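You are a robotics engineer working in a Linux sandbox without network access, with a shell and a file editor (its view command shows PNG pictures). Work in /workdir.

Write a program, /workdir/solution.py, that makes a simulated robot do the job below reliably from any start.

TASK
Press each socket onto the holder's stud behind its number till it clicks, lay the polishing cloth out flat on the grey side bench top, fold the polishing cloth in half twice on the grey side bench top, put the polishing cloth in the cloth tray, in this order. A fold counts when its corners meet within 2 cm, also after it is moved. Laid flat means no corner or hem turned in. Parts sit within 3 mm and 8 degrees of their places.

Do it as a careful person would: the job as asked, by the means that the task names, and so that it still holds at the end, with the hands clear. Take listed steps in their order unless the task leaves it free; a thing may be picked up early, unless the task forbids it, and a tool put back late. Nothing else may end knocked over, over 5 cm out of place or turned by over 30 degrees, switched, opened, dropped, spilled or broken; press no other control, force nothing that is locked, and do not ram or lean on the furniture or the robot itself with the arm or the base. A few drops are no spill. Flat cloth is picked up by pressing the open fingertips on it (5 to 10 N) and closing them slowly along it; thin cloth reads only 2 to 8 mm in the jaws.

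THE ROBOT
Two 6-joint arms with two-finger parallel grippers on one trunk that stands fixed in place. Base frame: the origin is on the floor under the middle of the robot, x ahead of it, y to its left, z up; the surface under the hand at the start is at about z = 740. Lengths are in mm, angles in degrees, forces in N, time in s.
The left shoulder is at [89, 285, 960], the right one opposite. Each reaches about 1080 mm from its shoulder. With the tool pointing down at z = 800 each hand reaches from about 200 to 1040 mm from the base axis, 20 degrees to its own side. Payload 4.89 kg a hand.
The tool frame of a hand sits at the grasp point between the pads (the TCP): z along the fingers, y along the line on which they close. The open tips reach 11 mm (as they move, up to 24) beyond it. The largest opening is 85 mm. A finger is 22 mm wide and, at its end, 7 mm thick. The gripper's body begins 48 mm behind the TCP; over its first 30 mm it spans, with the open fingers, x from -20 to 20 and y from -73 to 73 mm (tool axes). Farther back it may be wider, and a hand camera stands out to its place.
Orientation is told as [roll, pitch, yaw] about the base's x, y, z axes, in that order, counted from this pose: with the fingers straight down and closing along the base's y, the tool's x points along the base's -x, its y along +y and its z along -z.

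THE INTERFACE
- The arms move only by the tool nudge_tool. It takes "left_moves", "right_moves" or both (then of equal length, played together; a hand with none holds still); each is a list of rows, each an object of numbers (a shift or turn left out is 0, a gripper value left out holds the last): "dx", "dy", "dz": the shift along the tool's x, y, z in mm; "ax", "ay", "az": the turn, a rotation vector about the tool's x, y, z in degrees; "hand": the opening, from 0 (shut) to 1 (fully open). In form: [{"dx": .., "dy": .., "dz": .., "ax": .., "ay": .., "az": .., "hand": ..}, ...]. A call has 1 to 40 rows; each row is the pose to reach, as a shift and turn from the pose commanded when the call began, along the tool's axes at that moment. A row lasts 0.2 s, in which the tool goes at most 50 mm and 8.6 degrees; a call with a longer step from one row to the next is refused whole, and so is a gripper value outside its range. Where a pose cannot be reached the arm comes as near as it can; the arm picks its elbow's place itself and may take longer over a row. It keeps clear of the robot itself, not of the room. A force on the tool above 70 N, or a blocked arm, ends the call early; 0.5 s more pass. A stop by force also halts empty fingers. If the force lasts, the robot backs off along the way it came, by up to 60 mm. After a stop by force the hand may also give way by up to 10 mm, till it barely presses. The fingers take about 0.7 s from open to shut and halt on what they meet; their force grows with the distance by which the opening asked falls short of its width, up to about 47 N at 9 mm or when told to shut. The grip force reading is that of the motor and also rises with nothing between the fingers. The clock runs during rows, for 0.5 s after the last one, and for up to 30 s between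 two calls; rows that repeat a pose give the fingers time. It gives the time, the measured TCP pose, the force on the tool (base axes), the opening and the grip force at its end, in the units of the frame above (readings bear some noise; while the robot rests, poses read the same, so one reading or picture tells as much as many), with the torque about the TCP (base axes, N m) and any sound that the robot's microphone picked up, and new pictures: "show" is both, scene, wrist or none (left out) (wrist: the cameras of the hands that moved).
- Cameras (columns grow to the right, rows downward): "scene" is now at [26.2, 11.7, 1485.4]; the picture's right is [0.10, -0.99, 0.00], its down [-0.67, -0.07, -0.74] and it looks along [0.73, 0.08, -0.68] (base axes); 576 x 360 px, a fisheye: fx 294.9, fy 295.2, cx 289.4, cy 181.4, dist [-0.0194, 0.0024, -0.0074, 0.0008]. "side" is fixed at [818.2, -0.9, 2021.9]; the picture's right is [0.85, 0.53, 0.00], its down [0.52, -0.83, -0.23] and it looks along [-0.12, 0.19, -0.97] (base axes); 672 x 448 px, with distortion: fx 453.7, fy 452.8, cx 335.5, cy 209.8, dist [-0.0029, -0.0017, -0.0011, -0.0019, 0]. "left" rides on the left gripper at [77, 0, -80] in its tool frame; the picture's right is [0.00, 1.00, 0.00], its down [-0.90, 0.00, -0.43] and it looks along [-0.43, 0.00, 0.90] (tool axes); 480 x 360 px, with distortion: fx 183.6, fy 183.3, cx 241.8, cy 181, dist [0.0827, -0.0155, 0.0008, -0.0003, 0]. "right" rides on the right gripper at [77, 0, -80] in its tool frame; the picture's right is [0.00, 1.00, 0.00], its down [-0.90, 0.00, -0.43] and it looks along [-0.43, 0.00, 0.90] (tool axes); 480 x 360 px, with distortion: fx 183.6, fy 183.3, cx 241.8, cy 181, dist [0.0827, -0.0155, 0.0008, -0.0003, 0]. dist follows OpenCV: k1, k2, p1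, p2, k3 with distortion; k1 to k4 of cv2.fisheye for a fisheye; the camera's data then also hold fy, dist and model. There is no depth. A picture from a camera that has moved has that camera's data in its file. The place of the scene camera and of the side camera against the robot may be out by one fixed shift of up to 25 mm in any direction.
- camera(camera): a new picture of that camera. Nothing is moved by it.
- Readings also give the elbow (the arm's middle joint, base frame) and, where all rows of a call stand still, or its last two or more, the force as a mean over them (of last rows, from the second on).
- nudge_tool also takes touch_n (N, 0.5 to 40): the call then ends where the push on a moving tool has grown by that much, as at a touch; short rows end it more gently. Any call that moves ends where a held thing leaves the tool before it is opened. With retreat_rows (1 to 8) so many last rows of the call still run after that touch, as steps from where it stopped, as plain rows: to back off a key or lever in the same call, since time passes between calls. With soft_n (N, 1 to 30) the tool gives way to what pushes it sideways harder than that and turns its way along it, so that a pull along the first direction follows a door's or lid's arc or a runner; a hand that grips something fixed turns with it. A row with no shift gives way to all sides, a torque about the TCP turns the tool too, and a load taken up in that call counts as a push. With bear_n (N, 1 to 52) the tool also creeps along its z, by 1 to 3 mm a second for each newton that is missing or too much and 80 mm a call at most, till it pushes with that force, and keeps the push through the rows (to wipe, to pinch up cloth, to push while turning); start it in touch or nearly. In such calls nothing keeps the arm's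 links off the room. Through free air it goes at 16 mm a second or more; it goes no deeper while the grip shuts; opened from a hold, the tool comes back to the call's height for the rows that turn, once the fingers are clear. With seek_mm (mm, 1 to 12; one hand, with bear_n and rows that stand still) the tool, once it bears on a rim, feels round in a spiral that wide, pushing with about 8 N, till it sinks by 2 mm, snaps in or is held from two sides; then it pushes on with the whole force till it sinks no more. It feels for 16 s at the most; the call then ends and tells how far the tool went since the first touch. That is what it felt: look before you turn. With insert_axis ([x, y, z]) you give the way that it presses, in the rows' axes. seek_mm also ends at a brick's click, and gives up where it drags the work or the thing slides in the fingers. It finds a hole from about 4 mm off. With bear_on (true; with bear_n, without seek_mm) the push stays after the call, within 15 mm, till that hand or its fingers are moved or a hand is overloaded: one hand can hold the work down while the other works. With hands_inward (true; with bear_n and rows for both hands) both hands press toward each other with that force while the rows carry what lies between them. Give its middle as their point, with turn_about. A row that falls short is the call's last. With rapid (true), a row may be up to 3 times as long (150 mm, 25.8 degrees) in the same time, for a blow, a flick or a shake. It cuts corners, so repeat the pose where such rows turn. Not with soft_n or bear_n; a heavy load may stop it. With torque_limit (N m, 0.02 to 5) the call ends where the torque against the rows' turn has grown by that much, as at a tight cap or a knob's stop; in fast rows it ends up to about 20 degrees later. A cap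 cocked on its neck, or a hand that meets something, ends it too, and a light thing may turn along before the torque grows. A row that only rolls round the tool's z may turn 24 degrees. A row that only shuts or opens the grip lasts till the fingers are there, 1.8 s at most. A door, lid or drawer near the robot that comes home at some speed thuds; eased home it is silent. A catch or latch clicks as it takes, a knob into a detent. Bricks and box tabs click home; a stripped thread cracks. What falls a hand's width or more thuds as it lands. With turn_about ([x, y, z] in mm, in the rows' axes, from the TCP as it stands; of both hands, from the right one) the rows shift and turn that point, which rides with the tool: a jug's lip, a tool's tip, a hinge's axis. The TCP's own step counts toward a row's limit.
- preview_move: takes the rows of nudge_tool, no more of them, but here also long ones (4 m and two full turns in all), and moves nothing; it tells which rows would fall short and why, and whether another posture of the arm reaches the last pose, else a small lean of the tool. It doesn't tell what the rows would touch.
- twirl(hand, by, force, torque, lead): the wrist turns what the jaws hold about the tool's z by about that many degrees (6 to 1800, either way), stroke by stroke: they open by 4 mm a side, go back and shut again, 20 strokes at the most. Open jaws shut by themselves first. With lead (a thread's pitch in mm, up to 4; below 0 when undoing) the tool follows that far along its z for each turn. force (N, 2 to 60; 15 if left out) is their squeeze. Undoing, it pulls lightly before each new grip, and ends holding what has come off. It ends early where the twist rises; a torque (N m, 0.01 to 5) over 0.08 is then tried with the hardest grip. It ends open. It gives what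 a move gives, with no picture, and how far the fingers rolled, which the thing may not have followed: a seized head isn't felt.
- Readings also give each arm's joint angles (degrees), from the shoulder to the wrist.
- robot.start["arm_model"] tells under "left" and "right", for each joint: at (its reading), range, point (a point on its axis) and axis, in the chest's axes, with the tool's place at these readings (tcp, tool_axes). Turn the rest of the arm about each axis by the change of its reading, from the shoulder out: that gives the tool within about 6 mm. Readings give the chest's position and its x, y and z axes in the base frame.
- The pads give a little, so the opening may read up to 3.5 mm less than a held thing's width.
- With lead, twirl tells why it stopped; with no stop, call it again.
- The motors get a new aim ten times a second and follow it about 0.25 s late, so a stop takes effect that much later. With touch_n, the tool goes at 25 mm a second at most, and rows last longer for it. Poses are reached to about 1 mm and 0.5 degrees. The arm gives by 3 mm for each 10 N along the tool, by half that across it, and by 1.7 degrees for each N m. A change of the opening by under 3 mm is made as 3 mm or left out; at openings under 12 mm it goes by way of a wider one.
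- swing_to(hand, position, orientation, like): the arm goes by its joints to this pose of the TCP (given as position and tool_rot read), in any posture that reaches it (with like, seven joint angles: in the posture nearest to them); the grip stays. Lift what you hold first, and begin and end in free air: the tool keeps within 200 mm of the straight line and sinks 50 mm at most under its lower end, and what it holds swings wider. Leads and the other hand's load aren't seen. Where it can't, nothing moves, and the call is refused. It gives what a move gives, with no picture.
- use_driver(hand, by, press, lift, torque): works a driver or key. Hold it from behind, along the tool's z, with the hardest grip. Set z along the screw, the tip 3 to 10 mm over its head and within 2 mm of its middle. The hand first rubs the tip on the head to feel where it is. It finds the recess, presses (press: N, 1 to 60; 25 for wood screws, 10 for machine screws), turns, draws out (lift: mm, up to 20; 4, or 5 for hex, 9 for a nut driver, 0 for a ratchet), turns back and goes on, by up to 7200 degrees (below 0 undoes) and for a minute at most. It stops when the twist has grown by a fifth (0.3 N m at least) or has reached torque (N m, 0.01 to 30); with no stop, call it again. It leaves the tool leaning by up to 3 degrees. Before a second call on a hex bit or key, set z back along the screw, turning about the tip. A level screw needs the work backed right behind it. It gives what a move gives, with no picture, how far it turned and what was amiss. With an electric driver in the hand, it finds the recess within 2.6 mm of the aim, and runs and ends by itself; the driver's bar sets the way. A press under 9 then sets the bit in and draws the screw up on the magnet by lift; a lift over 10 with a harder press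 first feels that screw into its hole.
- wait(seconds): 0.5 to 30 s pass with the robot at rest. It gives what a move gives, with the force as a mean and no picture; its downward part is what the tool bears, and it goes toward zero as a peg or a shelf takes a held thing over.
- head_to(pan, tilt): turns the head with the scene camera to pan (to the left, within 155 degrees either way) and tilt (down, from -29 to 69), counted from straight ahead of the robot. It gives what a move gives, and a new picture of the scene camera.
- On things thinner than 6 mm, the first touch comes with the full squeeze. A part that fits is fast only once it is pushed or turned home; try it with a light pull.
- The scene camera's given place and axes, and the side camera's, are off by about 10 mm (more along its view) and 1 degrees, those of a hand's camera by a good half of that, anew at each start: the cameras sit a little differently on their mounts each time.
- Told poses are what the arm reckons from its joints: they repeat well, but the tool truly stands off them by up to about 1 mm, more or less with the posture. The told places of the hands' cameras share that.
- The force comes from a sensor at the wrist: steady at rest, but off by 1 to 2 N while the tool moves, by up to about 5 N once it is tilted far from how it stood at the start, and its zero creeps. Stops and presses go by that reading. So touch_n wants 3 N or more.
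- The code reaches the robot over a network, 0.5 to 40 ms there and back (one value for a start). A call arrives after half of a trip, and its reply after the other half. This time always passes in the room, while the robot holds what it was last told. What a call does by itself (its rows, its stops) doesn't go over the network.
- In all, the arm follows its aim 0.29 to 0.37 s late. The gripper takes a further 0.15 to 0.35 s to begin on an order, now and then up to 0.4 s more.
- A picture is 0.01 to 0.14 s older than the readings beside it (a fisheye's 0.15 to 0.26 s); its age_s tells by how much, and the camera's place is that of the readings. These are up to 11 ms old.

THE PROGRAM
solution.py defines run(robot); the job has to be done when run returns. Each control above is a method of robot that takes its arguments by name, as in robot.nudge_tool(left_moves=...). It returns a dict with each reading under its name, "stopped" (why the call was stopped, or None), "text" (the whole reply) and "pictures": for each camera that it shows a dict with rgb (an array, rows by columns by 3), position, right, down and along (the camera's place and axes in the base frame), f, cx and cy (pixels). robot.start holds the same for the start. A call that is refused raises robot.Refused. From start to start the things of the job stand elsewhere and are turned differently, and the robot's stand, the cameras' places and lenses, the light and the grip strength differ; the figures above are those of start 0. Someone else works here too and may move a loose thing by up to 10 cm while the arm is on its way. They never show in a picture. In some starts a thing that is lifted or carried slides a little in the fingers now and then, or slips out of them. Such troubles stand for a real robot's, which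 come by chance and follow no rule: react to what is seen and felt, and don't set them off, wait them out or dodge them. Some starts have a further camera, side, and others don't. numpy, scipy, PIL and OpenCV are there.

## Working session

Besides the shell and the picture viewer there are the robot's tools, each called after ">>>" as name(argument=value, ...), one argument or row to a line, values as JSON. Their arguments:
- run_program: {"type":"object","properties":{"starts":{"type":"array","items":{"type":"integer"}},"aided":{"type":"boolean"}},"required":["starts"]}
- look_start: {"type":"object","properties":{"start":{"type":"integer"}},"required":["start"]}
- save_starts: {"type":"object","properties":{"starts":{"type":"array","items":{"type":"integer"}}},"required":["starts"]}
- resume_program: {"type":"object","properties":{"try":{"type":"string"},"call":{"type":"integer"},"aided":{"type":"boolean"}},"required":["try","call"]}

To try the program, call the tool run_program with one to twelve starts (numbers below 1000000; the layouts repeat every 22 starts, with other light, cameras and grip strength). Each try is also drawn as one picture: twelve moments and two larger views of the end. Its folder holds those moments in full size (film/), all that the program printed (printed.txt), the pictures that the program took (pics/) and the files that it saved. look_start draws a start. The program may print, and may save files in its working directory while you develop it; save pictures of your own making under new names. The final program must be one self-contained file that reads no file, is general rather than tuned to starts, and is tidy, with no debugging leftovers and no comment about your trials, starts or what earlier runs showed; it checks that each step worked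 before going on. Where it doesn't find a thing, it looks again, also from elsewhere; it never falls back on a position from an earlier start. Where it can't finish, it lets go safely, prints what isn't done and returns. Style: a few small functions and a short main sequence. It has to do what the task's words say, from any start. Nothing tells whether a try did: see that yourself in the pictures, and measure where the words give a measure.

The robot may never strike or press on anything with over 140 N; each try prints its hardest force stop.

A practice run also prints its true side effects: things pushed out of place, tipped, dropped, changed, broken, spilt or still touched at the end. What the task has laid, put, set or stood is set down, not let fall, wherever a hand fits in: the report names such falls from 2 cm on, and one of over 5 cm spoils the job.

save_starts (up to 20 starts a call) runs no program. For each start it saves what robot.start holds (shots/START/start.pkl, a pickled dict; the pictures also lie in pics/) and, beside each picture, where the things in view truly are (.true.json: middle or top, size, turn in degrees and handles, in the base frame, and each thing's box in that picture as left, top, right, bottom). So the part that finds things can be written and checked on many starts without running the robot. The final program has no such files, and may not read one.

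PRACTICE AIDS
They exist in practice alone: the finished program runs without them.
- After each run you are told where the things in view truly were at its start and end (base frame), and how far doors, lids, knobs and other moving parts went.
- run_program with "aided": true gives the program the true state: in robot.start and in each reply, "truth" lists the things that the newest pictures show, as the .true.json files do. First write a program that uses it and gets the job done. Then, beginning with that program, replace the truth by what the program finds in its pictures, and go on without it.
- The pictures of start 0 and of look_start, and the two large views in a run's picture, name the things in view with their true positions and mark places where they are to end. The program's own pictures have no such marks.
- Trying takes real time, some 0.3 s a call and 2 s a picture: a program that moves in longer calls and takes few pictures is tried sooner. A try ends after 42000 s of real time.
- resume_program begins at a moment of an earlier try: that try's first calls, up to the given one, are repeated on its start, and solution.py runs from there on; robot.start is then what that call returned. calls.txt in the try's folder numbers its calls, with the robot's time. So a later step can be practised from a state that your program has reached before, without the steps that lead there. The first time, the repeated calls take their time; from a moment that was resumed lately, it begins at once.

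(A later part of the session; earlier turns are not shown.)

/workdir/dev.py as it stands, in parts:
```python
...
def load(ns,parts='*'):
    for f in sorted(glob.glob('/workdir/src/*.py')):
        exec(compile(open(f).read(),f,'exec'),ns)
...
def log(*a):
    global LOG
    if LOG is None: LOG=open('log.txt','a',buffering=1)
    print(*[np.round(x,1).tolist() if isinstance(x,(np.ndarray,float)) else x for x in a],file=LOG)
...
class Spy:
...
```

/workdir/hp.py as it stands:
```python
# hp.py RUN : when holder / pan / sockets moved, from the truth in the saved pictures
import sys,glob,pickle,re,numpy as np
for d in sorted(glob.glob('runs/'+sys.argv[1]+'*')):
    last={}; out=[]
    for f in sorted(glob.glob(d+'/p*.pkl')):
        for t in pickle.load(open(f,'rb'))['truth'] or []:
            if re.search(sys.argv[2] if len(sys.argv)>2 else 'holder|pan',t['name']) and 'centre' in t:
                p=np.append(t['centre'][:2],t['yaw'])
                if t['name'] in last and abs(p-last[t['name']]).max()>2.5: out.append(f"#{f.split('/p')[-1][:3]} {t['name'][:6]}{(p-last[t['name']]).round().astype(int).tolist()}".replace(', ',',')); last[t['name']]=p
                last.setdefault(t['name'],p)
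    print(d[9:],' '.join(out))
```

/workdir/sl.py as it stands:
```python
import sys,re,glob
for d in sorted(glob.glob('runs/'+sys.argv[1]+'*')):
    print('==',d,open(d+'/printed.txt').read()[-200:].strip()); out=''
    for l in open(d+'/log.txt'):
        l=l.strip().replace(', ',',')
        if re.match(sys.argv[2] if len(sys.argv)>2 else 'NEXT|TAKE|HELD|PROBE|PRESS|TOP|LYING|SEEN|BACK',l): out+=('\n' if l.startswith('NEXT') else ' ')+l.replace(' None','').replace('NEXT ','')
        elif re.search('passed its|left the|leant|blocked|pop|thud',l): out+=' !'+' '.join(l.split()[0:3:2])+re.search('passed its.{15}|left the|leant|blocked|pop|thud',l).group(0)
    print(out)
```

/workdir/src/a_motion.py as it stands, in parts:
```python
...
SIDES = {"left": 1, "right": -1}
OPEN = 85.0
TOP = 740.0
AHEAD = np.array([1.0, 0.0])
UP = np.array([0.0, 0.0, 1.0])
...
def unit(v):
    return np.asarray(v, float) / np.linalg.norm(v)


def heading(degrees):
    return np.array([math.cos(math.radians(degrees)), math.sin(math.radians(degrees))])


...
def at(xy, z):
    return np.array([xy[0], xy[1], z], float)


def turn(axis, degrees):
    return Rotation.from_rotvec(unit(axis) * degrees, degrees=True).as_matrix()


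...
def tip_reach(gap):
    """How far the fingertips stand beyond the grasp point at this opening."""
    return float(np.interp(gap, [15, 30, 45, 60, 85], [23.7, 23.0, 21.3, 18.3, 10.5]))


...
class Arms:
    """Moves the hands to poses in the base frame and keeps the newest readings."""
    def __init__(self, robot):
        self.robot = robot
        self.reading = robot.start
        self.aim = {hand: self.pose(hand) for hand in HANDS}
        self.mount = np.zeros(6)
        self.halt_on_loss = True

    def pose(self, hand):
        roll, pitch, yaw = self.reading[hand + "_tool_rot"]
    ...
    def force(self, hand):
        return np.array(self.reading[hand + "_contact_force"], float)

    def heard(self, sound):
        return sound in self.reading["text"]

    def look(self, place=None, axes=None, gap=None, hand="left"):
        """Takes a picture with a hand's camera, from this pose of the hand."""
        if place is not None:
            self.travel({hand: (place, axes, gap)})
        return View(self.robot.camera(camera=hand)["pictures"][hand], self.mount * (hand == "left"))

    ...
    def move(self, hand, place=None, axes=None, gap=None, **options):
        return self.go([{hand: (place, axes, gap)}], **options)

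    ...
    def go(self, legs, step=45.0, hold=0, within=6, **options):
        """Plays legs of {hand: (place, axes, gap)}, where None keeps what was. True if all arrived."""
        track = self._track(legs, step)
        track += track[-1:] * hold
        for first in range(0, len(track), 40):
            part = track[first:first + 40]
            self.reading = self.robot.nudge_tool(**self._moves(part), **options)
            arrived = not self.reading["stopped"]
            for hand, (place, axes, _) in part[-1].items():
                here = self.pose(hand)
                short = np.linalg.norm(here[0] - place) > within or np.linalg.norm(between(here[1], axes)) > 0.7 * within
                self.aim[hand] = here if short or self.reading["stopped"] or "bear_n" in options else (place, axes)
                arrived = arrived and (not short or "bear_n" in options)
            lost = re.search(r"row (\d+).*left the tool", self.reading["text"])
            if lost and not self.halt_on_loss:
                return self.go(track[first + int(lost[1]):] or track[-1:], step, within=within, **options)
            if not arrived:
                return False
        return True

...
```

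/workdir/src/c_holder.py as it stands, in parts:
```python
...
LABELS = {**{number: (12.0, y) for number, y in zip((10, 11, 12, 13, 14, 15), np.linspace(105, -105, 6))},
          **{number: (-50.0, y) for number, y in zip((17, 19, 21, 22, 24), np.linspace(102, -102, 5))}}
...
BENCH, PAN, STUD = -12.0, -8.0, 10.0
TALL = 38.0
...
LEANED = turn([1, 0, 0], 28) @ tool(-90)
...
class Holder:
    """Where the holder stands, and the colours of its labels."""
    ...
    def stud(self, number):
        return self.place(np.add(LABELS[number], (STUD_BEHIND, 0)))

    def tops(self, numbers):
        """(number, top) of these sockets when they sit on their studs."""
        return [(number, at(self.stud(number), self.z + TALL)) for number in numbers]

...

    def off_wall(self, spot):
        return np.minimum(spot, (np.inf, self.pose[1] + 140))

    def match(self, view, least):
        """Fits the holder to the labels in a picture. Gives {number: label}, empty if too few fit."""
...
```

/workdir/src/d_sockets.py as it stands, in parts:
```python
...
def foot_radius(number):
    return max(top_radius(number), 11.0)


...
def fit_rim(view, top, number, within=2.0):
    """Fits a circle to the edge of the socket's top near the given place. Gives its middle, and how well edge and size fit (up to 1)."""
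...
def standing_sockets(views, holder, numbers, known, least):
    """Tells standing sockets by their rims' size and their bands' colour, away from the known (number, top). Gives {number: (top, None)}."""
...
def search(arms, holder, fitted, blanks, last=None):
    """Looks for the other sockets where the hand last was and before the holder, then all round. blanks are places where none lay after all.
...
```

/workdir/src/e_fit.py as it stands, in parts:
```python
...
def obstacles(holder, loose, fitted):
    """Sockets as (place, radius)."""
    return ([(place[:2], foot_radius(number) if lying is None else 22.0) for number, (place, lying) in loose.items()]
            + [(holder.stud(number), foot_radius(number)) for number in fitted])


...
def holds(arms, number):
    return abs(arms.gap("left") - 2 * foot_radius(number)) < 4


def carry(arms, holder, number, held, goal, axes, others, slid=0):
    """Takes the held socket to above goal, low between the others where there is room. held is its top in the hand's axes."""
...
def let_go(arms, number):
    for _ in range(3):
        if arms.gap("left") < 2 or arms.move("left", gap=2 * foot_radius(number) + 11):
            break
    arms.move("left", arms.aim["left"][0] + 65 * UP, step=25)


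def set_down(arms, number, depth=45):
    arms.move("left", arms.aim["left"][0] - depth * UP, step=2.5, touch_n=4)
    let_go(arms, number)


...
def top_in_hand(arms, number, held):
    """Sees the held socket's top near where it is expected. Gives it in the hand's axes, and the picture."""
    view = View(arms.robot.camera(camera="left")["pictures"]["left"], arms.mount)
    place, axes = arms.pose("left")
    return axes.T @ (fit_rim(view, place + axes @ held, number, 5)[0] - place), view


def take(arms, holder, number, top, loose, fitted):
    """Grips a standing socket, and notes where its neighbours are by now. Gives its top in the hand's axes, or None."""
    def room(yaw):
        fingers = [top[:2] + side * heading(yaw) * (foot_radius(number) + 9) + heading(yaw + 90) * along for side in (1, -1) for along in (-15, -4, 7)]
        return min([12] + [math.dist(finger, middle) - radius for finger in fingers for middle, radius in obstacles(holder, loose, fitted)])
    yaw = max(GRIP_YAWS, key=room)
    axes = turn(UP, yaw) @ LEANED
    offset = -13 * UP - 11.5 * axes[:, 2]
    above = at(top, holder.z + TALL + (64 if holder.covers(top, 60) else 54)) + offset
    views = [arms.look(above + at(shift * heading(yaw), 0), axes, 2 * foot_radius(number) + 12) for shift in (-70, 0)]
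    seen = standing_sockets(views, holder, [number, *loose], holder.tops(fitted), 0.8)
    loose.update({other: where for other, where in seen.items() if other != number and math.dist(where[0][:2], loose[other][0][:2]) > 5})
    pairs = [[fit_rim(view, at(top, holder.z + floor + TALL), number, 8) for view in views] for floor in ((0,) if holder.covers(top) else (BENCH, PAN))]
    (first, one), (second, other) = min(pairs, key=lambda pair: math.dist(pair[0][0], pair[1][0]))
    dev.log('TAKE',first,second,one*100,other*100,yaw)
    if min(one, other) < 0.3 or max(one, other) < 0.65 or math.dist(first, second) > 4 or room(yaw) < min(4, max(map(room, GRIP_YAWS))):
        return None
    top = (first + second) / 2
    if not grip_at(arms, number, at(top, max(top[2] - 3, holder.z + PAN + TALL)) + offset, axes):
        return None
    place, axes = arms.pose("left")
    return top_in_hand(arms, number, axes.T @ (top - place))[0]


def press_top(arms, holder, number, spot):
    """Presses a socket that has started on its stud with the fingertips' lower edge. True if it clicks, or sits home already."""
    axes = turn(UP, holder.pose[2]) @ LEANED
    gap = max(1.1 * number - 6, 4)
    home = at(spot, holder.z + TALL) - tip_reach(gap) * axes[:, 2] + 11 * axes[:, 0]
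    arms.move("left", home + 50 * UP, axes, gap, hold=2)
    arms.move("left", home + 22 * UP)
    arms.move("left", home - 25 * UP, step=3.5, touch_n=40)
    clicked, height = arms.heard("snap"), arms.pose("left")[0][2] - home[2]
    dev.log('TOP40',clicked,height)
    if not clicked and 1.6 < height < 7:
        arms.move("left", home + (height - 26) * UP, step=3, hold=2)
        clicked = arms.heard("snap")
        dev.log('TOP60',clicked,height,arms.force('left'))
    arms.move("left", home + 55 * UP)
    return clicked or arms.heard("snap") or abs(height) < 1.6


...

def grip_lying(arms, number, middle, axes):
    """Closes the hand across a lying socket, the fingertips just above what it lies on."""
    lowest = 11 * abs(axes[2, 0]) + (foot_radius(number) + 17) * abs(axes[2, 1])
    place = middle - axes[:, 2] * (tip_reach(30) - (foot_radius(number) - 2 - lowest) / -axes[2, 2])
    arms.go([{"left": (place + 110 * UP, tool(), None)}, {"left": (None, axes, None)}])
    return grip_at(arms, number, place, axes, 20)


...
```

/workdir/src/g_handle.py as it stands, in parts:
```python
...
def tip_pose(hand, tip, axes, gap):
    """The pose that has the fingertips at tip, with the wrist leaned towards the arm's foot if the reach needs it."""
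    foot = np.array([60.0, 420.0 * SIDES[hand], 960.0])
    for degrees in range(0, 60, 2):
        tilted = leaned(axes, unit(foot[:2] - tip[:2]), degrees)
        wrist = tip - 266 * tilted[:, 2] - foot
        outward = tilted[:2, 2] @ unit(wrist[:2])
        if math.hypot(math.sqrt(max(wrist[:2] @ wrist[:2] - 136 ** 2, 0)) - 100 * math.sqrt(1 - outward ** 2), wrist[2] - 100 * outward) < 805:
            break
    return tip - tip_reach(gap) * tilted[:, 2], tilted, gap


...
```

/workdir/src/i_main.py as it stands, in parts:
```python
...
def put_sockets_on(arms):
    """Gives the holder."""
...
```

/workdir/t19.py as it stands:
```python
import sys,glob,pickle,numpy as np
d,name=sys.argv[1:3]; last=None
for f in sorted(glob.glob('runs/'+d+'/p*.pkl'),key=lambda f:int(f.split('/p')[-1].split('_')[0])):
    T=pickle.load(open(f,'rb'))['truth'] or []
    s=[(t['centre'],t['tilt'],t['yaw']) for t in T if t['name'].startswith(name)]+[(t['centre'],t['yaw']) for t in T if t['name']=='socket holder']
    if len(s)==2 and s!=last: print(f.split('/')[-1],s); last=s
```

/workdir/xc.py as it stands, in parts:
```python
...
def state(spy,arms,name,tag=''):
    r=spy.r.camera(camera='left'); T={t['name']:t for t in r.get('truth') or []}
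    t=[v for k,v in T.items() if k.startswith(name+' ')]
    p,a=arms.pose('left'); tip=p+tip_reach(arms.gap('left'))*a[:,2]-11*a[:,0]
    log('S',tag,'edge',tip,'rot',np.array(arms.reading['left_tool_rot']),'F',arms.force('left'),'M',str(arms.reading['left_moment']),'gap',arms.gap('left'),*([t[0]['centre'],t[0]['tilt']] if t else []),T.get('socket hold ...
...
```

```bash
cd /workdir; cat >> xc.py <<'EOF'

def exp(robot):
    spy=dev.Spy(robot); arms=Arms(spy)
    arms.mount=np.array(eval(re.search(r'\[.*\]',[l for l in open('/workdir/runs/050_start28/log.txt') if l.startswith('CAL')][0]).group(0)))
    holder=Holder(752.6); holder.pose=np.array([770,324,-1.0])
    arms.move('left',arms.aim['left'][0]+40*UP)
    axes=turn(UP,holder.pose[2])@LEANED
    view=arms.look(at(holder.stud(10)+(0,-30),holder.z+100),axes,OPEN)
    log('MATCH',list(holder.match(view,3)),holder.pose,holder.stud(10))
    top,q=fit_rim(view,at(holder.stud(10),holder.z+TALL+4),10,10); log('TOP',top,q*100)
    def pose(spot,h,gap): return at(spot,holder.z+TALL+h)-tip_reach(gap)*axes[:,2]+11*axes[:,0]
    for n,name in ((14,'fourteen'),(11,'eleven')):
      for drift in ((0,0),(-0.13,0.08)):
        gap=1.1*n-6; s=holder.stud(n)
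        arms.move('left',pose(s,40,gap),axes,gap,hold=2); arms.move('left',pose(s,5,gap),hold=2); state(spy,arms,name,str(drift))
        for d in (10,20):
            arms.move('left',pose(s+np.multiply(drift,d),-d,gap),step=3.5,hold=2,within=40); state(spy,arms,name,d)
        arms.move('left',pose(s,5,gap),step=8);arms.move('left',pose(s,40,gap))
    gap=5; s=holder.stud(10); name='ten'
    arms.move('left',pose(top,40,gap),axes,gap,hold=2); arms.move('left',pose(top,12,gap),hold=1); state(spy,arms,name,'above')
    arms.move('left',pose(top,0,gap),step=3.5,hold=1,within=40); state(spy,arms,name,'on')
    for sh in (0.5,1):
        arms.move('left',pose(top[:2]+sh*(s-top[:2]),0,gap),step=3.5,hold=1,within=40); state(spy,arms,name,sh*100)
    for d in (5,10,15,20,25):
        arms.move('left',pose(s+np.multiply((-0.13,0.08),d),-d,gap),step=3.5,hold=1,within=40); state(spy,arms,name,d)
    arms.move('left',pose(s,40,gap)); state(spy,arms,name,'up')
EOF
sed -i 's/r=spy.r.camera(camera=.left.); T=/sn=arms.heard("snap"); r=spy.r.camera(camera="left"); T=/' xc.py
```

```text
(no output)
```

>>> resume_program(
  try="050_start28",
  call=183,
  aided=true,
)

```text
start 28: the program ran to its end; ended at 365 s after 60 calls; force stops 0; side effects: none; picture: runs/052_start28/film.png
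truly, at the start (base frame, mm): ten millimetre socket middle [570.0, 399.0, 763.0], turned -90.0 degrees; eleven millimetre socket middle [630.0, 375.0, 763.0], turned -53.0 degrees; twelve millimetre socket middle [570.0, 254.0, 763.0], turned -16.0 degrees; thirteen millimetre socket middle [630.0, 278.0, 763.0], turned 21.0 degrees; fourteen millimetre socket middle [630.0, 472.0, 763.0], turned 58.0 degrees; fifteen millimetre socket middle [570.0, 302.0, 763.0], turned 95.0 degrees; seventeen millimetre socket middle [630.0, 326.0, 763.0], turned 132.0 degrees; nineteen millimetre socket middle [570.0, 351.0, 763.0], turned 169.0 degrees; twenty-one millimetre socket middle [630.0, 423.0, 763.0], turned -154.0 degrees; twenty-two millimetre socket middle [570.0, 448.0, 763.0], turned -117.0 degrees; twenty-four millimetre socket middle [630.0, 229.0, 763.0], turned -80.0 degrees; polishing cloth middle [693.0, -36.0, 763.0], its own corners [[709.0, 88.0, 741.0], [689.0, -32.0, 741.0], [650.0, -165.0, 751.0], [619.0, -71.0, 773.0]], 18% lying open; grey side bench top top [813.0, 45.0, 740.0], turned -90.0 degrees; cloth tray inside top [679.0, -283.0, 744.0], turned -65.0 degrees; cloth tray middle [679.0, -283.0, 757.0], turned -65.0 degrees; draining pan middle [600.0, 350.0, 746.0], turned -90.0 degrees
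truly, at the end (base frame, mm): ten millimetre socket middle [812.0, 431.0, 771.0], turned -81.0 degrees; eleven millimetre socket middle [811.0, 389.0, 771.0], turned -54.0 degrees; twelve millimetre socket middle [810.0, 346.0, 772.0], turned -14.0 degrees; thirteen millimetre socket middle [810.0, 305.0, 771.0], turned 19.0 degrees; fourteen millimetre socket middle [810.0, 263.0, 771.0], turned 57.0 degrees; fifteen millimetre socket middle [809.0, 221.0, 771.0], turned 95.0 degrees; seventeen millimetre socket middle [674.0, 371.0, 762.0], turned 147.0 degrees; nineteen millimetre socket middle [583.0, 353.0, 763.0], turned 168.0 degrees; twenty-one millimetre socket middle [645.0, 425.0, 763.0], turned -155.0 degrees; twenty-two millimetre socket middle [585.0, 450.0, 763.0], turned -118.0 degrees; twenty-four millimetre socket middle [642.0, 231.0, 763.0], turned -81.0 degrees; polishing cloth middle [693.0, -36.0, 763.0], its own corners [[709.0, 88.0, 741.0], [689.0, -32.0, 741.0], [650.0, -165.0, 751.0], [619.0, -71.0, 773.0]], 18% lying open; grey side bench top top [813.0, 45.0, 740.0], turned -90.0 degrees; cloth tray inside top [679.0, -283.0, 744.0], turned -65.0 degrees; socket holder middle [770.0, 327.0, 751.0], turned -91.0 degrees; draining pan middle [614.0, 352.0, 746.0], turned -91.0 degrees
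```

```bash
cd /workdir; grep -E '^(S|MATCH|TOP)' runs/052_start28/log.txt | sed 's/ M \[[^]]*\]//'; cat runs/052_start28/printed.txt; grep CAL runs/050_start28/log.txt
```

```text
MATCH [10, 11, 12, 13, 17] [769.5, 327.1, -0.9] [811.2, 431.4]
TOP [811.3, 425.3, 794.6] 89.8
S (0, 0) edge [807.5, 263.9, 795.6] rot [0.0, 27.9, -91.3] F [-1.5, -1.2, 0.2] gap 9.6 [809.0, 263.0, 771.0] 0 [770.0, 327.0, 751.0] 
S 10 edge [807.7, 264.1, 790.3] rot [0.2, 28.2, -91.1] F [-5.2, 1.3, 18.2] gap 9.9 [809.0, 263.0, 771.0] 0 [770.0, 327.0, 751.0] 
S 20 edge [809.4, 264.0, 790.1] rot [0.2, 28.4, -91.3] F [-5.1, 3.5, 39.2] gap 11.2 [809.0, 263.0, 771.0] 0 [770.0, 327.0, 751.0] 
S (-0.13, 0.08) edge [808.1, 263.2, 796.0] rot [0.1, 28.1, -90.8] F [-1.0, -0.8, -0.3] gap 9.6 [809.0, 263.0, 771.0] 0 [770.0, 327.0, 751.0] 
S 10 edge [807.7, 264.3, 790.1] rot [0.5, 28.4, -90.6] F [-3.7, 1.9, 18.9] gap 9.9 [809.0, 263.0, 771.0] 0 [770.0, 327.0, 751.0] 
S 20 edge [807.5, 264.2, 789.8] rot [1.0, 28.5, -90.3] F [-6.0, 2.1, 37.8] gap 10.4 [809.0, 263.0, 771.0] 0 [770.0, 327.0, 751.0] 
S (0, 0) edge [810.5, 389.1, 795.7] rot [0.2, 28.0, -90.8] F [-1.0, -1.0, -0.7] gap 5.7 [811.0, 389.0, 771.0] 0 [770.0, 327.0, 751.0] 
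S 10 edge [810.4, 389.2, 790.4] rot [0.3, 28.1, -90.7] F [-6.0, -1.5, 18.9] gap 5.7 [811.0, 389.0, 771.0] 0 [770.0, 327.0, 751.0] 
S 20 edge [810.8, 389.2, 790.3] rot [0.4, 28.5, -90.7] F [-11.2, 0.2, 38.7] gap 6.5 [811.0, 389.0, 771.0] 0 [770.0, 327.0, 751.0] 
S (-0.13, 0.08) edge [810.2, 389.8, 795.7] rot [0.2, 28.0, -90.8] F [-1.1, -1.1, -0.5] gap 5.7 [811.0, 389.0, 771.0] 0 [770.0, 327.0, 751.0] 
S 10 edge [810.0, 390.0, 790.2] rot [0.5, 28.1, -90.6] F [-3.1, -0.8, 17.7] gap 5.7 [811.0, 389.0, 771.0] 0 [770.0, 327.0, 751.0] 
S 20 edge [810.1, 389.9, 790.1] rot [0.9, 28.3, -90.5] F [-5.6, -1.2, 36.8] gap 5.7 [811.0, 389.0, 771.0] 0 [770.0, 327.0, 751.0] 
S above edge [811.0, 425.4, 803.2] rot [0.2, 28.0, -90.8] F [-1.6, -0.7, -0.4] gap 5.7 [812.0, 428.0, 776.0] 9 [770.0, 327.0, 751.0] 
S on edge [811.0, 424.9, 794.8] rot [0.2, 28.1, -90.8] F [-2.5, 0.3, 7.3] gap 5.7 [812.0, 428.0, 776.0] 10 [770.0, 327.0, 751.0] 
S 50.0 edge [811.8, 427.3, 794.9] rot [0.2, 27.9, -90.8] F [-2.7, -3.4, 8.6] gap 5.7 [812.0, 429.0, 776.0] 7 [770.0, 327.0, 751.0] 
S 100 edge [811.7, 430.2, 794.7] rot [0.3, 27.9, -90.8] F [-2.9, -3.4, 8.0] gap 5.7 [812.0, 431.0, 776.0] 3 [770.0, 327.0, 751.0] 
S 5 edge [811.6, 430.7, 794.6] rot [0.5, 28.1, -90.7] F [-3.6, -2.1, 17.5] gap 6.0 [812.0, 431.0, 776.0] 3 [770.0, 327.0, 751.0] 
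S 10 edge [810.8, 432.1, 790.6] rot [0.3, 28.5, -90.8] F [-3.6, -1.2, 19.5] gap 3.9 [812.0, 432.0, 772.0] 4 [770.0, 327.0, 751.0] snap
S 15 edge [810.7, 432.1, 790.5] rot [0.4, 28.4, -90.8] F [-5.4, -1.8, 29.8] gap 3.9 [812.0, 432.0, 772.0] 3 [770.0, 327.0, 751.0] 
S 20 edge [810.0, 431.9, 790.3] rot [0.7, 28.5, -90.6] F [-6.6, -1.7, 36.8] gap 3.9 [812.0, 431.0, 771.0] 2 [770.0, 327.0, 751.0] 
S 25 edge [809.7, 431.9, 790.1] rot [0.9, 28.6, -90.5] F [-9.3, -2.9, 46.0] gap 4.4 [812.0, 431.0, 771.0] 2 [770.0, 327.0, 751.0] 
S up edge [810.6, 431.2, 830.0] rot [-0.1, 27.9, -91.0] F [-0.5, -0.6, -0.7] gap 4.7 [812.0, 431.0, 771.0] 1 [770.0, 327.0, 751.0] 
CAL True [-7.427, -0.166, -0.294, -0.385, 0.357, -0.108] 752.6
```

```bash
cd /workdir; python hp.py 050_start28 'pan|seventeen' ; python t19.py 050_start28 seventeen; grep -E '^#(12[0-9]|13[0-9]|14[0-9]|15[0-9]) ' runs/050_start28/log.txt | cut -c1-150 | grep -v camera | head -30
```

```text
start28 #130 sevent[3,51,-1] #176 sevent[41,-6,16] #176 draini[14,2,-1] #236 sevent[-42,-53,-170] #301 sevent[8,-2,4] #301 draini[13,-5,5] #450 sevent[-38,-5,109] #517 sevent[1,38,-170] #582 sevent[87,-12,0] #593 sevent[58,93,1]
p003_left.pkl [([630.0, 326.0, 763.0], 0, 132.0), ([770.0, 325.0, 751.0], -90.0)]
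p092_left.pkl [([630.0, 326.0, 763.0], 0, 132.0), ([771.0, 324.0, 751.0], -90.0)]
p111_left.pkl [([630.0, 326.0, 763.0], 0, 132.0), ([770.0, 324.0, 751.0], -91.0)]
p130_left.pkl [([633.0, 377.0, 763.0], 0, 131.0), ([770.0, 324.0, 751.0], -91.0)]
p176_left.pkl [([674.0, 371.0, 762.0], 70, 147.0), ([770.0, 324.0, 751.0], -91.0)]
p212_left.pkl [([674.0, 371.0, 762.0], 70, 147.0), ([770.0, 327.0, 751.0], -91.0)]
p236_left.pkl [([632.0, 318.0, 756.0], 90, -23.0), ([770.0, 327.0, 751.0], -91.0)]
p301_left.pkl [([640.0, 316.0, 756.0], 90, -19.0), ([770.0, 327.0, 751.0], -91.0)]
p421_left.pkl [([640.0, 316.0, 756.0], 90, -19.0), ([769.0, 327.0, 751.0], -90.0)]
p440_left.pkl [([640.0, 316.0, 756.0], 90, -19.0), ([771.0, 328.0, 751.0], -90.0)]
p450_left.pkl [([602.0, 311.0, 756.0], 90, 90.0), ([771.0, 328.0, 751.0], -90.0)]
p517_left.pkl [([603.0, 349.0, 763.0], 0, -80.0), ([771.0, 328.0, 751.0], -90.0)]
p582_left.pkl [([690.0, 337.0, 787.0], 0, -80.0), ([771.0, 328.0, 751.0], -90.0)]
p593_left.pkl [([748.0, 430.0, 771.0], 0, -79.0), ([771.0, 328.0, 751.0], -90.0)]
#120 nudge_ carry t=187.4 (3s) L[809.2,297.5,801.5] r[0,28,-91] F[-0.6,-0.6,-0.8] g22.1/41 
#121 nudge_ feel_for_stud t=189.2 (3s) L[809.5,297.7,794.2] r[0,28,-91] F[-0.8,-0.9,-0.4] g22.1/40 touch_n=4 stopped in row 6 (left hand): the force o
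#122 nudge_ feel_for_stud t=196.8 (15s) L[809.3,297.9,791.5] r[1,28,-90] F[-0.5,-0.9,1.4] g22.1/41 bear_n=15 seek_mm=4 insert_axis=[-0.469471562785890
#123 nudge_ let_go t=198.0 (2s) L[809.3,297.9,791.5] r[1,28,-90] F[-0.6,-0.6,0.4] g32.8/0 
#124 nudge_ let_go t=199.2 (1s) L[809.2,297.9,856.6] r[1,28,-90] F[-0.5,0.1,-0.7] g32.8/0 
#125 nudge_ press_top t=200.4 (1s) L[808.6,302.3,866.1] r[0,28,-91] F[-0.9,-1.0,-0.4] g7.5/0 
#126 nudge_ press_top t=201.2 (1s) L[808.4,301.6,839.0] r[0,28,-91] F[-1.0,-0.1,-0.7] g7.5/0 
#127 nudge_ press_top t=204.5 (4s) L[809.2,300.5,816.6] r[0,28,-91] F[-0.5,-1.8,2.7] g7.5/0 touch_n=40 heard: snap | stopped in row 14 (left hand): th
#128 nudge_ press_top t=205.5 (1s) L[807.9,302.7,870.6] r[0,28,-91] F[-1.0,-0.8,-0.9] g7.5/0 
#129 nudge_ travel t=207.7 (2s) L[498.3,297.2,840.8] r[0,28,-90] F[-1.0,0.1,-0.5] g33.5/0 
#131 nudge_ travel t=209.7 (1s) L[568.7,297.3,840.5] r[0,28,-90] F[-1.3,-0.7,-0.5] g33.5/0 
#133 nudge_ grip_at t=214.2 (3s) L[568.7,297.4,814.5] r[0,28,-90] F[-1.3,0.3,0.1] g33.5/0 
#134 nudge_ grip_at t=216.4 (2s) L[567.6,297.6,778.6] r[0,28,-90] F[-0.6,-0.4,0.1] g33.5/0 touch_n=6 
#135 nudge_ grip_at t=218.0 (2s) L[567.6,297.6,778.7] r[0,28,-90] F[-0.9,-0.3,0.0] g22.1/41 
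#137 nudge_ carry t=220.6 (4s) L[685.9,217.4,802.1] r[0,28,-91] F[-0.8,-0.8,-0.7] g22.1/41 
#139 nudge_ carry t=223.0 (3s) L[807.6,216.2,802.6] r[0,28,-91] F[-1.4,-0.3,-1.3] g22.1/41 
#140 nudge_ feel_for_stud t=224.7 (3s) L[807.9,215.0,795.0] r[0,28,-91] F[0.1,-1.1,-0.9] g22.1/41 touch_n=4 stopped in row 6 (left hand): the force on
#141 nudge_ feel_for_stud t=230.5 (11s) L[808.1,214.2,790.5] r[0,28,-91] F[-1.1,-1.1,-1.4] g22.1/41 bear_n=15 seek_mm=4 insert_axis=[-0.46638664033989
#142 nudge_ let_go t=231.7 (1s) L[808.1,214.2,790.5] r[0,28,-91] F[-1.1,0.0,-0.6] g32.8/0 
#143 nudge_ let_go t=233.1 (1s) L[808.0,214.2,855.4] r[0,28,-91] F[-1.1,-0.5,-1.3] g32.8/0 
#144 nudge_ press_top t=234.2 (1s) L[808.0,217.2,866.8] r[0,28,-91] F[-0.3,-0.6,-0.4] g10.9/0 
#145 nudge_ press_top t=235.0 (1s) L[808.2,216.5,838.9] r[0,28,-91] F[-0.9,-0.3,0.5] g10.9/0 
#146 nudge_ press_top t=238.5 (4s) L[809.0,216.8,816.4] r[0,28,-91] F[-0.3,-0.2,3.6] g10.9/0 touch_n=40 heard: snap | stopped in row 14 (left hand): t
#147 nudge_ press_top t=239.4 (1s) L[806.4,217.2,869.9] r[0,28,-91] F[-0.5,-0.2,-0.3] g10.9/0 
#148 nudge_ travel t=241.7 (1s) L[497.8,248.6,841.7] r[0,28,-90] F[-0.1,-0.4,-0.6] g33.5/0 
#150 nudge_ travel t=242.8 (1s) L[568.0,248.8,841.5] r[0,28,-90] F[-1.2,-0.6,-0.7] g33.5/0 
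#152 nudge_ grip_at t=246.7 (2s) L[568.2,248.5,815.6] r[0,28,-90] F[-0.7,-0.8,0.0] g33.5/0 
#153 nudge_ grip_at t=248.9 (2s) L[568.1,248.2,779.1] r[0,28,-90] F[-0.3,-0.3,-0.1] g33.5/0 touch_n=6 
#154 nudge_ grip_at t=250.1 (2s) L[568.1,248.2,779.2] r[0,28,-90] F[-0.4,-0.1,0.7] g21.6/41 
#156 nudge_ carry t=252.9 (7s) L[688.7,330.1,803.0] r[0,28,-91] F[-1.6,-1.5,-1.3] g21.6/41 
```

```bash
cd /workdir; python sl.py 050_start23 | cut -c1-400; python hp.py 050_start23 'pan|holder|milli' | cut -c1-1500
```

```text
== runs/050_start23 
 SEEN 13 138.2 [750.2,376.0,755.1] 108
11 [729.8,474.6,782.1] TAKE [729.7,474.5,782.1] [729.8,474.3,782.1] 98.7 98.6 0 HELD [-0.1,0.1,-0.1] PROBE [-1.3,-0.9,-3.1] True 5.1 TOP40 True 0.1
14 [729.9,571.4,782.1] TAKE [729.9,571.4,782.1] [730.0,571.5,782.1] 98.6 98.5 0 HELD [-0.0,0.2,-0.0] PROBE [-2.1,0.0,-0.4] True 2.4 TOP40 True 0.2
15 [669.8,401.7,782.1] TAKE [669.6,401.7,782.1] [669.8,401.6,782.1] 98.3 99.4 0 HELD [-0.2,-0.0,-0.1] PROBE [-0.8,0.4,-2.8] True 4.9 TOP40 True 0.3
12 [669.7,353.2,782.1] TAKE [669.6,353.2,782.1] [669.9,353.1,782.1] 98.7 98.4 0 HELD [-0.2,-0.2,-0.1] PROBE [-1.4,0.5,-2.2] True 4.5 TOP40 True 0.3
10 [669.9,498.8,782.1] TAKE [669.7,498.4,782.1] [669.8,498.9,782.1] 99.3 98.0 0 HELD [-0.1,-0.3,-0.1] PROBE [3.4,2.4,-2.9] True 5.1 TOP40 False 4.8 TOP60 False 4.8 [-5.8,0.4,44.8] PROBE [-3.3,-0.4,0.1] True 4.5 TOP40 False 4.1 TOP60 False 4.1 [-3.7,-0.9,47.4] PROBE [-0.7,-2.5,0.0] True 3.4 TOP40 True 0.2
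24 [729.8,328.9,782.1] TAKE [730.1,328.9,782.1] [729.9,328.9,782.1] 92.0 98.0 0 HELD [0.0,-0.1,0.0] PROBE [-1.5,-1.3,-3.9] True 4.7 TOP40 True 0.1
17 [729.7,425.8,782.1] TAKE [730.0,425.9,782.1] [729.9,425.9,782.1] 99.8 98.4 0 HELD [-0.2,0.4,-0.1] PROBE [0.5,-0.8,-3.8] True 5.2 TOP40 True -0.2
21 [729.7,522.7,782.1] TAKE [729.8,522.8,782.1] [729.7,523.0,782.1] 98.7 97.9 0 HELD [-0.1,-0.2,-0.0] PROBE [1.5,-0.5,-3.3] True 4.8 TOP40 True 0.4
19 [670.0,450.0,782.1] TAKE [669.8,450.4,782.1] [669.8,450.2,782.1] 97.6 97.7 0 HELD [-0.2,-0.1,-0.1] PROBE [0.9,-1.8,-1.6] True 3.5 TOP40 True 0.1
22 [670.0,547.1,782.1] TAKE [669.5,547.2,782.1] [669.9,547.0,782.1] 99.0 98.5 0 HELD [-0.2,0.1,-0.1] PROBE [-0.6,0.2,-3.6] True 5.3 TOP40 True -0.1
13 [750.2,376.0,755.1] 108 LYING 13 122.9 [745.1,384.2,755.1] 108 SEEN 13 136.6 [704.6,410.7,755.1] 180
13 [704.6,410.7,755.1] 180 LYING 13 126.7 [703.9,410.4,755.1] 180
13 [704.2,450.4,782.1] TAKE [704.3,450.3,782.1] [704.2,450.5,782.1] 98.9 99.4 0 HELD [0.4,0.2,0.2] BACK 21.9
13 [704.2,451.0,782.1] TAKE [704.3,451.3,782.1] [704.9,450.9,782.1] 97.8 99.3 0 HELD [0.5,0.1,0.3] BACK 21.9
13 [704.4,451.5,782.1] TAKE [704.4,451.4,782.1] [704.6,451.3,782.1] 98.5 99.3 0 HELD [0.0,-0.1,0.0] BACK 21.9
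13 [704.4,451.5,782.1] TAKE [704.3,451.2,782.1] [704.8,451.3,782.1] 99.0 97.8 0 HELD [0.3,0.0,0.1] BACK 21.9
13 [704.3,451.6,782.1] TAKE [704.2,451.6,782.1] [704.4,451.5,782.1] 99.0 99.8 0 HELD [0.0,0.2,0.0] BACK 21.9
13 [704.1,451.9,782.1] TAKE [704.0,452.0,782.1] [704.3,452.0,782.1] 99.0 99.3 0 HELD [0.4,0.1,0.2] BACK 21.9
13 [703.5,452.7,782.1] TAKE [703.9,452.3,782.1] [703.8,452.2,782.1] 99.0 99.0 0 HELD [-0.1,0.0,-0.1] BACK 21.9
13 [702.6,453.2,782.1] TAKE [702.6,453.0,782.1] [702.8,453.0,782.1] 98.9 99.3 0 HELD [-0.3,-0.0,-0.2] BACK 21.9
13 [702.5,453.3,782.1] TAKE [702.5,453.5,782.1] [702.8,453.4,782.1] 98.2 98.2 0 HELD [0.2,0.0,0.1] BACK 21.9
13 [702.3,453.5,782.1] TAKE [702.1,453.5,782.1] [702.6,453.2,782.1] 98.8 98.3 0 HELD [-0.3,0.0,-0.2] BACK 21.9
13 [702.2,453.6,782.1] TAKE [702.1,453.9,782.1] [702.3,453.8,782.1] 97.7 99.1 0 HELD [0.3,0.2,0.1] BACK 21.9
13 [702.7,453.9,782.1] TAKE [702.7,454.0,782.1] [702.7,454.2,782.1] 98.7 99.5 0 HELD [0.0,0.1,0.0] BACK 21.9
13 [701.9,453.7,782.1] TAKE [701.6,453.5,782.1] [702.1,453.9,782.1] 97.4 99.6 0 HELD [-0.1,-0.4,-0.1] BACK 21.9
13 [701.6,453.7,782.1] TAKE [701.3,453.7,782.1] [701.4,453.8,782.1] 98.9 98.8 0 HELD [-0.1,0.1,-0.1] BACK 21.9
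13 [701.9,453.7,782.1] TAKE [701.9,453.9,782.1] [701.9,453.9,782.1] 98.7 99.2 0 HELD [-0.2,0.3,-0.1] BACK 21.9
13 [702.1,453.7,782.1] TAKE [701.9,453.8,782.1] [701.9,454.0,782.1] 98.1 99.4 0 HELD [0.0,0.2,0.0] BACK 21.9
13 [701.9,453.6,782.1] TAKE [701.7,453.5,782.1] [702.1,453.6,782.1] 99.4 99.6 0 HELD [-0.3,0.1,-0.2] BACK 21.9
13 [701.8,453.1,782.1] TAKE [701.6,452.9,782.1] [701.8,453.1,782.1] 99.0 99.6 0 HELD [-0.2,-0.2,-0.1] BACK 21.9
13 [701.6,453.5,782.1] TAKE [701.8,453.6,782.1] [701.7,453.4,782.1] 98.3 98.5 0 HELD [0.2,0.2,0.1] BACK 21.9
13 [701.2,453.1,782.1] TAKE [701.1,453.0,782.1] [701.3,453.2,782.1] 99.3 98.6 0 HELD [0.3,0.6,0.2] BACK 21.9
13 [701.3,453.6,782.1] TAKE [700.9,453.7,782.1] [701.1,453.6,782.1] 98.6 97.6 0 HELD [0.1,-0.1,0.0] BACK 21.9
13 [700.7,453.4,782.1] TAKE [700.9,453.2,782.1] [700.9,453.1,782.1] 98.4 97.4 0 HELD [0.2,-0.0,0.1] BACK 21.9
13 [700.8,453.6,782.1] TAKE [700.7,453.7,782.1] [700.9,453.3,782.1] 98.9 98.6 0 HELD [-0.0,0.1,-0.0] BACK 21.9
13 [700.1,453.4,782.1] TAKE [700.4,453.3,782.1] [700.6,453.5,782.1] 97.8 99.6 0 HELD [0.3,-0.1,0.2] BACK 21.9
13 [699.3,453.6,782.1] TAKE [699.5,453.3,782.1] [699.7,453.6,782.1] 98.7 98.6 0 HELD [0.3,-0.0,0.2] BACK 21.9
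13 [699.0,454.1,782.1] TAKE [698.9,454.3,782.1] [699.2,454.0,782.1] 98.8 97.3 0 HELD [-0.4,-0.1,-0.2] BACK 21.9
13 [698.7,454.2,782.1] TAKE [698.7,454.1,782.1] [699.0,454.3,782.1] 98.7 99.7 0 HELD [0.1,0.1,0.1] BACK 21.9
13 [698.7,454.7,782.1] TAKE [698.8,454.9,782.1] [698.8,454.9,782.1] 98.7 98.8 0 HELD [0.0,0.1,0.0] BACK 21.9
13 [698.4,454.7,782.1] TAKE [698.6,455.0,782.1] [698.7,455.1,782.1] 98.8 98.4 0 HELD [-0.1,0.3,-0.1] BACK 21.9
13 [698.0,454.5,782.1] TAKE [697.9,454.7,782.1] [698.0,454.4,782.1] 99.7 98.3 0 HELD [-0.1,-0.2,-0.1] PROBE [0.5,-1.5,-7.4] True 9.7 !#1171 pinchleft the
start23 #036 thirte[-2,-1,-271] #038 eleven[59,-40,0] #049 eleven[121,53,0] #057 fourte[60,-212,0] #068 fourte[120,2,1] #076 fiftee[118,-83,1] #087 fiftee[122,1,0] #095 twelve[118,82,1] #100 ten mi[239,30,-1] #100 twelve[121,10,0] #100 thirte[42,22,94] #100 sevent[116,100,0] #100 ninete[177,25,1] #100 twenty[117,-99,0] #100 twenty[177,-174,0] #100 twenty[117,-7,1] #100 draini[-4,-1,-1] #100 thirte[-89,52,0] #102 thirte[89,-53,0] #103 thirte[-89,53,-3] #105 thirte[88,-53,0] #106 thirte[-88,53,0] #106 ten mi[-239,-30,1] #106 thirte[47,-74,-91] #106 sevent[-116,-100,0] #106 ninete[-177,-25,-1] #106 twenty[-117,99,0] #106 twenty[-177,174,0] #106 twenty[-117,7,-1] #106 draini[4,1,1] #107 ten mi[239,30,-1] #107 thirte[-47,74,91] #107 sevent[116,100,0] #107 ninete[177,25,1] #107 twenty[117,-99,0] #107 twenty[177,-174,0] #107 twenty[117,-7,1] #107 draini[-4,-1,-1] #108 thirte[89,-53,0] #108 ten mi[-239,-30,1] #108 thirte[-42,-21,-91] #108 sevent[-116,-100,0] #108 ninete[-177,-25,-1] #108 twenty[-117,99,0] #108 twenty[-177,174,0] #108 twenty[-117,7,-1] #108 draini[4,1,1] #109 ten mi[239,30,-1] #109 thirte[-48,74,91] #109 sevent[116,100,0] #109 ninete[177,25,1] #109 twenty[117,-99,0] #109 twenty[177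,-174,0] #109 twenty[117,-7,1] #109 draini[-5,-1,-1] #111 thirte[88,-52,0] #111 thirte[123,-1,-1] #112 ten mi[-241,-30,2] #112 thirte[-163,-21,-90] #112 sevent[-116,-100,0] #112 ninete[-177,-25,-1] #112 twenty[-117,99,0] #112 twenty[-177,174,0] #112 twenty[-117,7,-1] #112 draini[5,1,1] #113 
```

```bash
cd /workdir; python - <<'EOF'
import re
s=open('src/e_fit.py').read()
a=s.index('def press_top('); b=s.index('def grip_lying(')
new='''def line_up(arms, holder, number, held, others):
    """Carries the socket along the holder's front till one picture shows it with the labels. Gives its top in the hand's axes, None if it slid."""
    for y in (min(LABELS[number][1], 10), -50, -110):
        if not carry(arms, holder, number, held, holder.place((-81, y)), holder.hand_axes(), others):
            break
        seen, view = top_in_hand(arms, number, held)
        dev.log('HELD',seen-held)
        if math.dist(seen, held) > 1.5:
            break
        if holder.match(view, 3):
            return seen
    return None


def feel_for_stud(arms, holder, held):
    """Lowers the held socket and feels round with it. True if it has started on a stud."""
    arms.move("left", arms.aim["left"][0] - 20 * UP, step=2, touch_n=4)
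    arms.move("left", hold=2, bear_n=15, seek_mm=4, insert_axis=(arms.aim["left"][1].T @ -UP).tolist())
    place, axes = arms.pose("left")
    depth = holder.z + STUD + TALL - (place + axes @ held)[2]
    dev.log('PROBE',arms.heard('it sank'),depth)
    return arms.heard("it sank") or arms.heard("snap") or 2.5 < depth < 8


def press_home(arms, holder, number, snaps):
    """Presses a socket that has started on its stud with the fingertips' lower edge. True once more than snaps clicks were heard.

    A light touch first draws a leaning socket upright; the push slants against the way in which the arm gives."""
    axes, gap = holder.hand_axes(), max(1.1 * number - 6, 4)
    def edge(spot, height):
        return {"left": (at(spot, holder.z + TALL + height) - tip_reach(gap) * axes[:, 2] + 11 * axes[:, 0], axes, gap)}
    for limit in ({"touch_n": 40}, {}, {}):
        view = arms.look(at(holder.stud(number) - (0, 30), holder.z + 105), axes, gap)
        m=holder.match(view, 3)
        stud = holder.stud(number)
        top, rim = fit_rim(view, at(stud, holder.z + TALL + 4), number, 10)
        dev.log('RIM',len(m),top[:2]-stud,rim*100)
        if rim < 0.5:
            break
        arms.go([edge(top, 45), edge(top, 16)], hold=1)
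        arms.go([edge(top, 0), edge(stud, 0), edge(stud - 6 * unit(stud - FEET["left"][:2]), -25)], step=3.5, hold=1, **limit)
        dev.log('TOP',arms.snaps > snaps,arms.pose("left")[0]-edge(stud,0)["left"][0],arms.force('left'))
        arms.go([edge(stud, 55)])
        if arms.snaps > snaps:
            break
    return arms.snaps > snaps


def fit(arms, holder, number, top, loose, fitted):
    """Takes a standing socket to its stud and presses it on. True if it clicked."""
    snaps = arms.snaps
    if math.dist(top[:2], holder.stud(number)) < 10:
        return press_home(arms, holder, number, snaps)
    held = take(arms, holder, number, top, loose, fitted)
    if held is None:
        return False
    others, grip = obstacles(holder, loose, fitted), arms.aim["left"][1]
    seen = line_up(arms, holder, number, held, others)
    if seen is not None and carry(arms, holder, number, seen, holder.stud(number), holder.hand_axes(), others) and feel_for_stud(arms, holder, seen):
        let_go(arms, number)
        return press_home(arms, holder, number, snaps)
    dev.log('BACK',arms.gap('left'))
    if arms.gap("left") > 8:
        carry(arms, holder, number, held, top[:2], grip, others, slid=0 if holds(arms, number) else 18)
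        set_down(arms, number, 65)
    else:
        let_go(arms, number)
    return False


'''
s=s[:a]+new+s[b:]
s=s.replace('''    views = [arms.look(above + at(shift * heading(yaw), 0), axes, 2 * foot_radius(number) + 12) for shift in (-70, 0)]
    seen = standing_sockets(views, holder, [number, *loose], holder.tops(fitted), 0.8)
''','''    beside = arms.look(at(top[:2] + (55, -85), holder.z + 105), LEANED, 2 * foot_radius(number) + 12)
    views = [arms.look(above + at(shift * heading(yaw), 0), axes) for shift in (-70, 0)]
    seen = standing_sockets(views + [beside], holder, [number, *loose], holder.tops(fitted), 0.8)
''')
open('src/e_fit.py','w').write(s)
s=open('src/c_holder.py').read()
s=s.replace('''    def off_wall(self, spot):''','''    def hand_axes(self):
        return turn(UP, self.pose[2]) @ LEANED

    def off_wall(self, spot):''')
open('src/c_holder.py','w').write(s)
s=open('src/a_motion.py').read()
s=s.replace('''OPEN = 85.0
''','''FEET = {hand: np.array([60.0, 420.0 * side, 960.0]) for hand, side in SIDES.items()}
OPEN = 85.0
''').replace('''        self.halt_on_loss = True
''','''        self.halt_on_loss = True
        self.snaps = 0
''').replace('''            arrived = not self.reading["stopped"]
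''','''            self.snaps += self.heard("snap")
            arrived = not self.reading["stopped"]
''')
open('src/a_motion.py','w').write(s)
s=open('src/g_handle.py').read()
s=s.replace('''    foot = np.array([60.0, 420.0 * SIDES[hand], 960.0])
''','''    foot = FEET[hand]
''')
open('src/g_handle.py','w').write(s)
EOF
cat >> xc.py <<'EOF'

def run_sockets(robot):
    arms=Arms(dev.Spy(robot))
    try: put_sockets_on(arms); log('DONE')
    except Trouble as t: print('Not done',t)
EOF
cat > solution.py <<'EOF'
import sys; sys.path.insert(0,'/workdir')
import xc, dev
def run(robot):
    xc.run_sockets(robot)
EOF
sed -i "s/'NEXT|TAKE|HELD|PROBE|PRESS|TOP|LYING|SEEN|BACK'/'NEXT|TAKE|HELD|PROBE|RIM|TOP|LYING|SEEN|BACK'/" sl.py
```

```text
(no output)
```

```bash
cd /workdir; sed -i 's/ + 11 \* axes\[:, 0\], axes, gap)}/ + 11 * axes[:, 0], axes, None)}/' src/e_fit.py; grep -n "11 \* axes" src/e_fit.py; python -c "
import dev; dev.load(globals())"
```

```text
136:        return {"left": (at(spot, holder.z + TALL + height) - tip_reach(gap) * axes[:, 2] + 11 * axes[:, 0], axes, None)}
```

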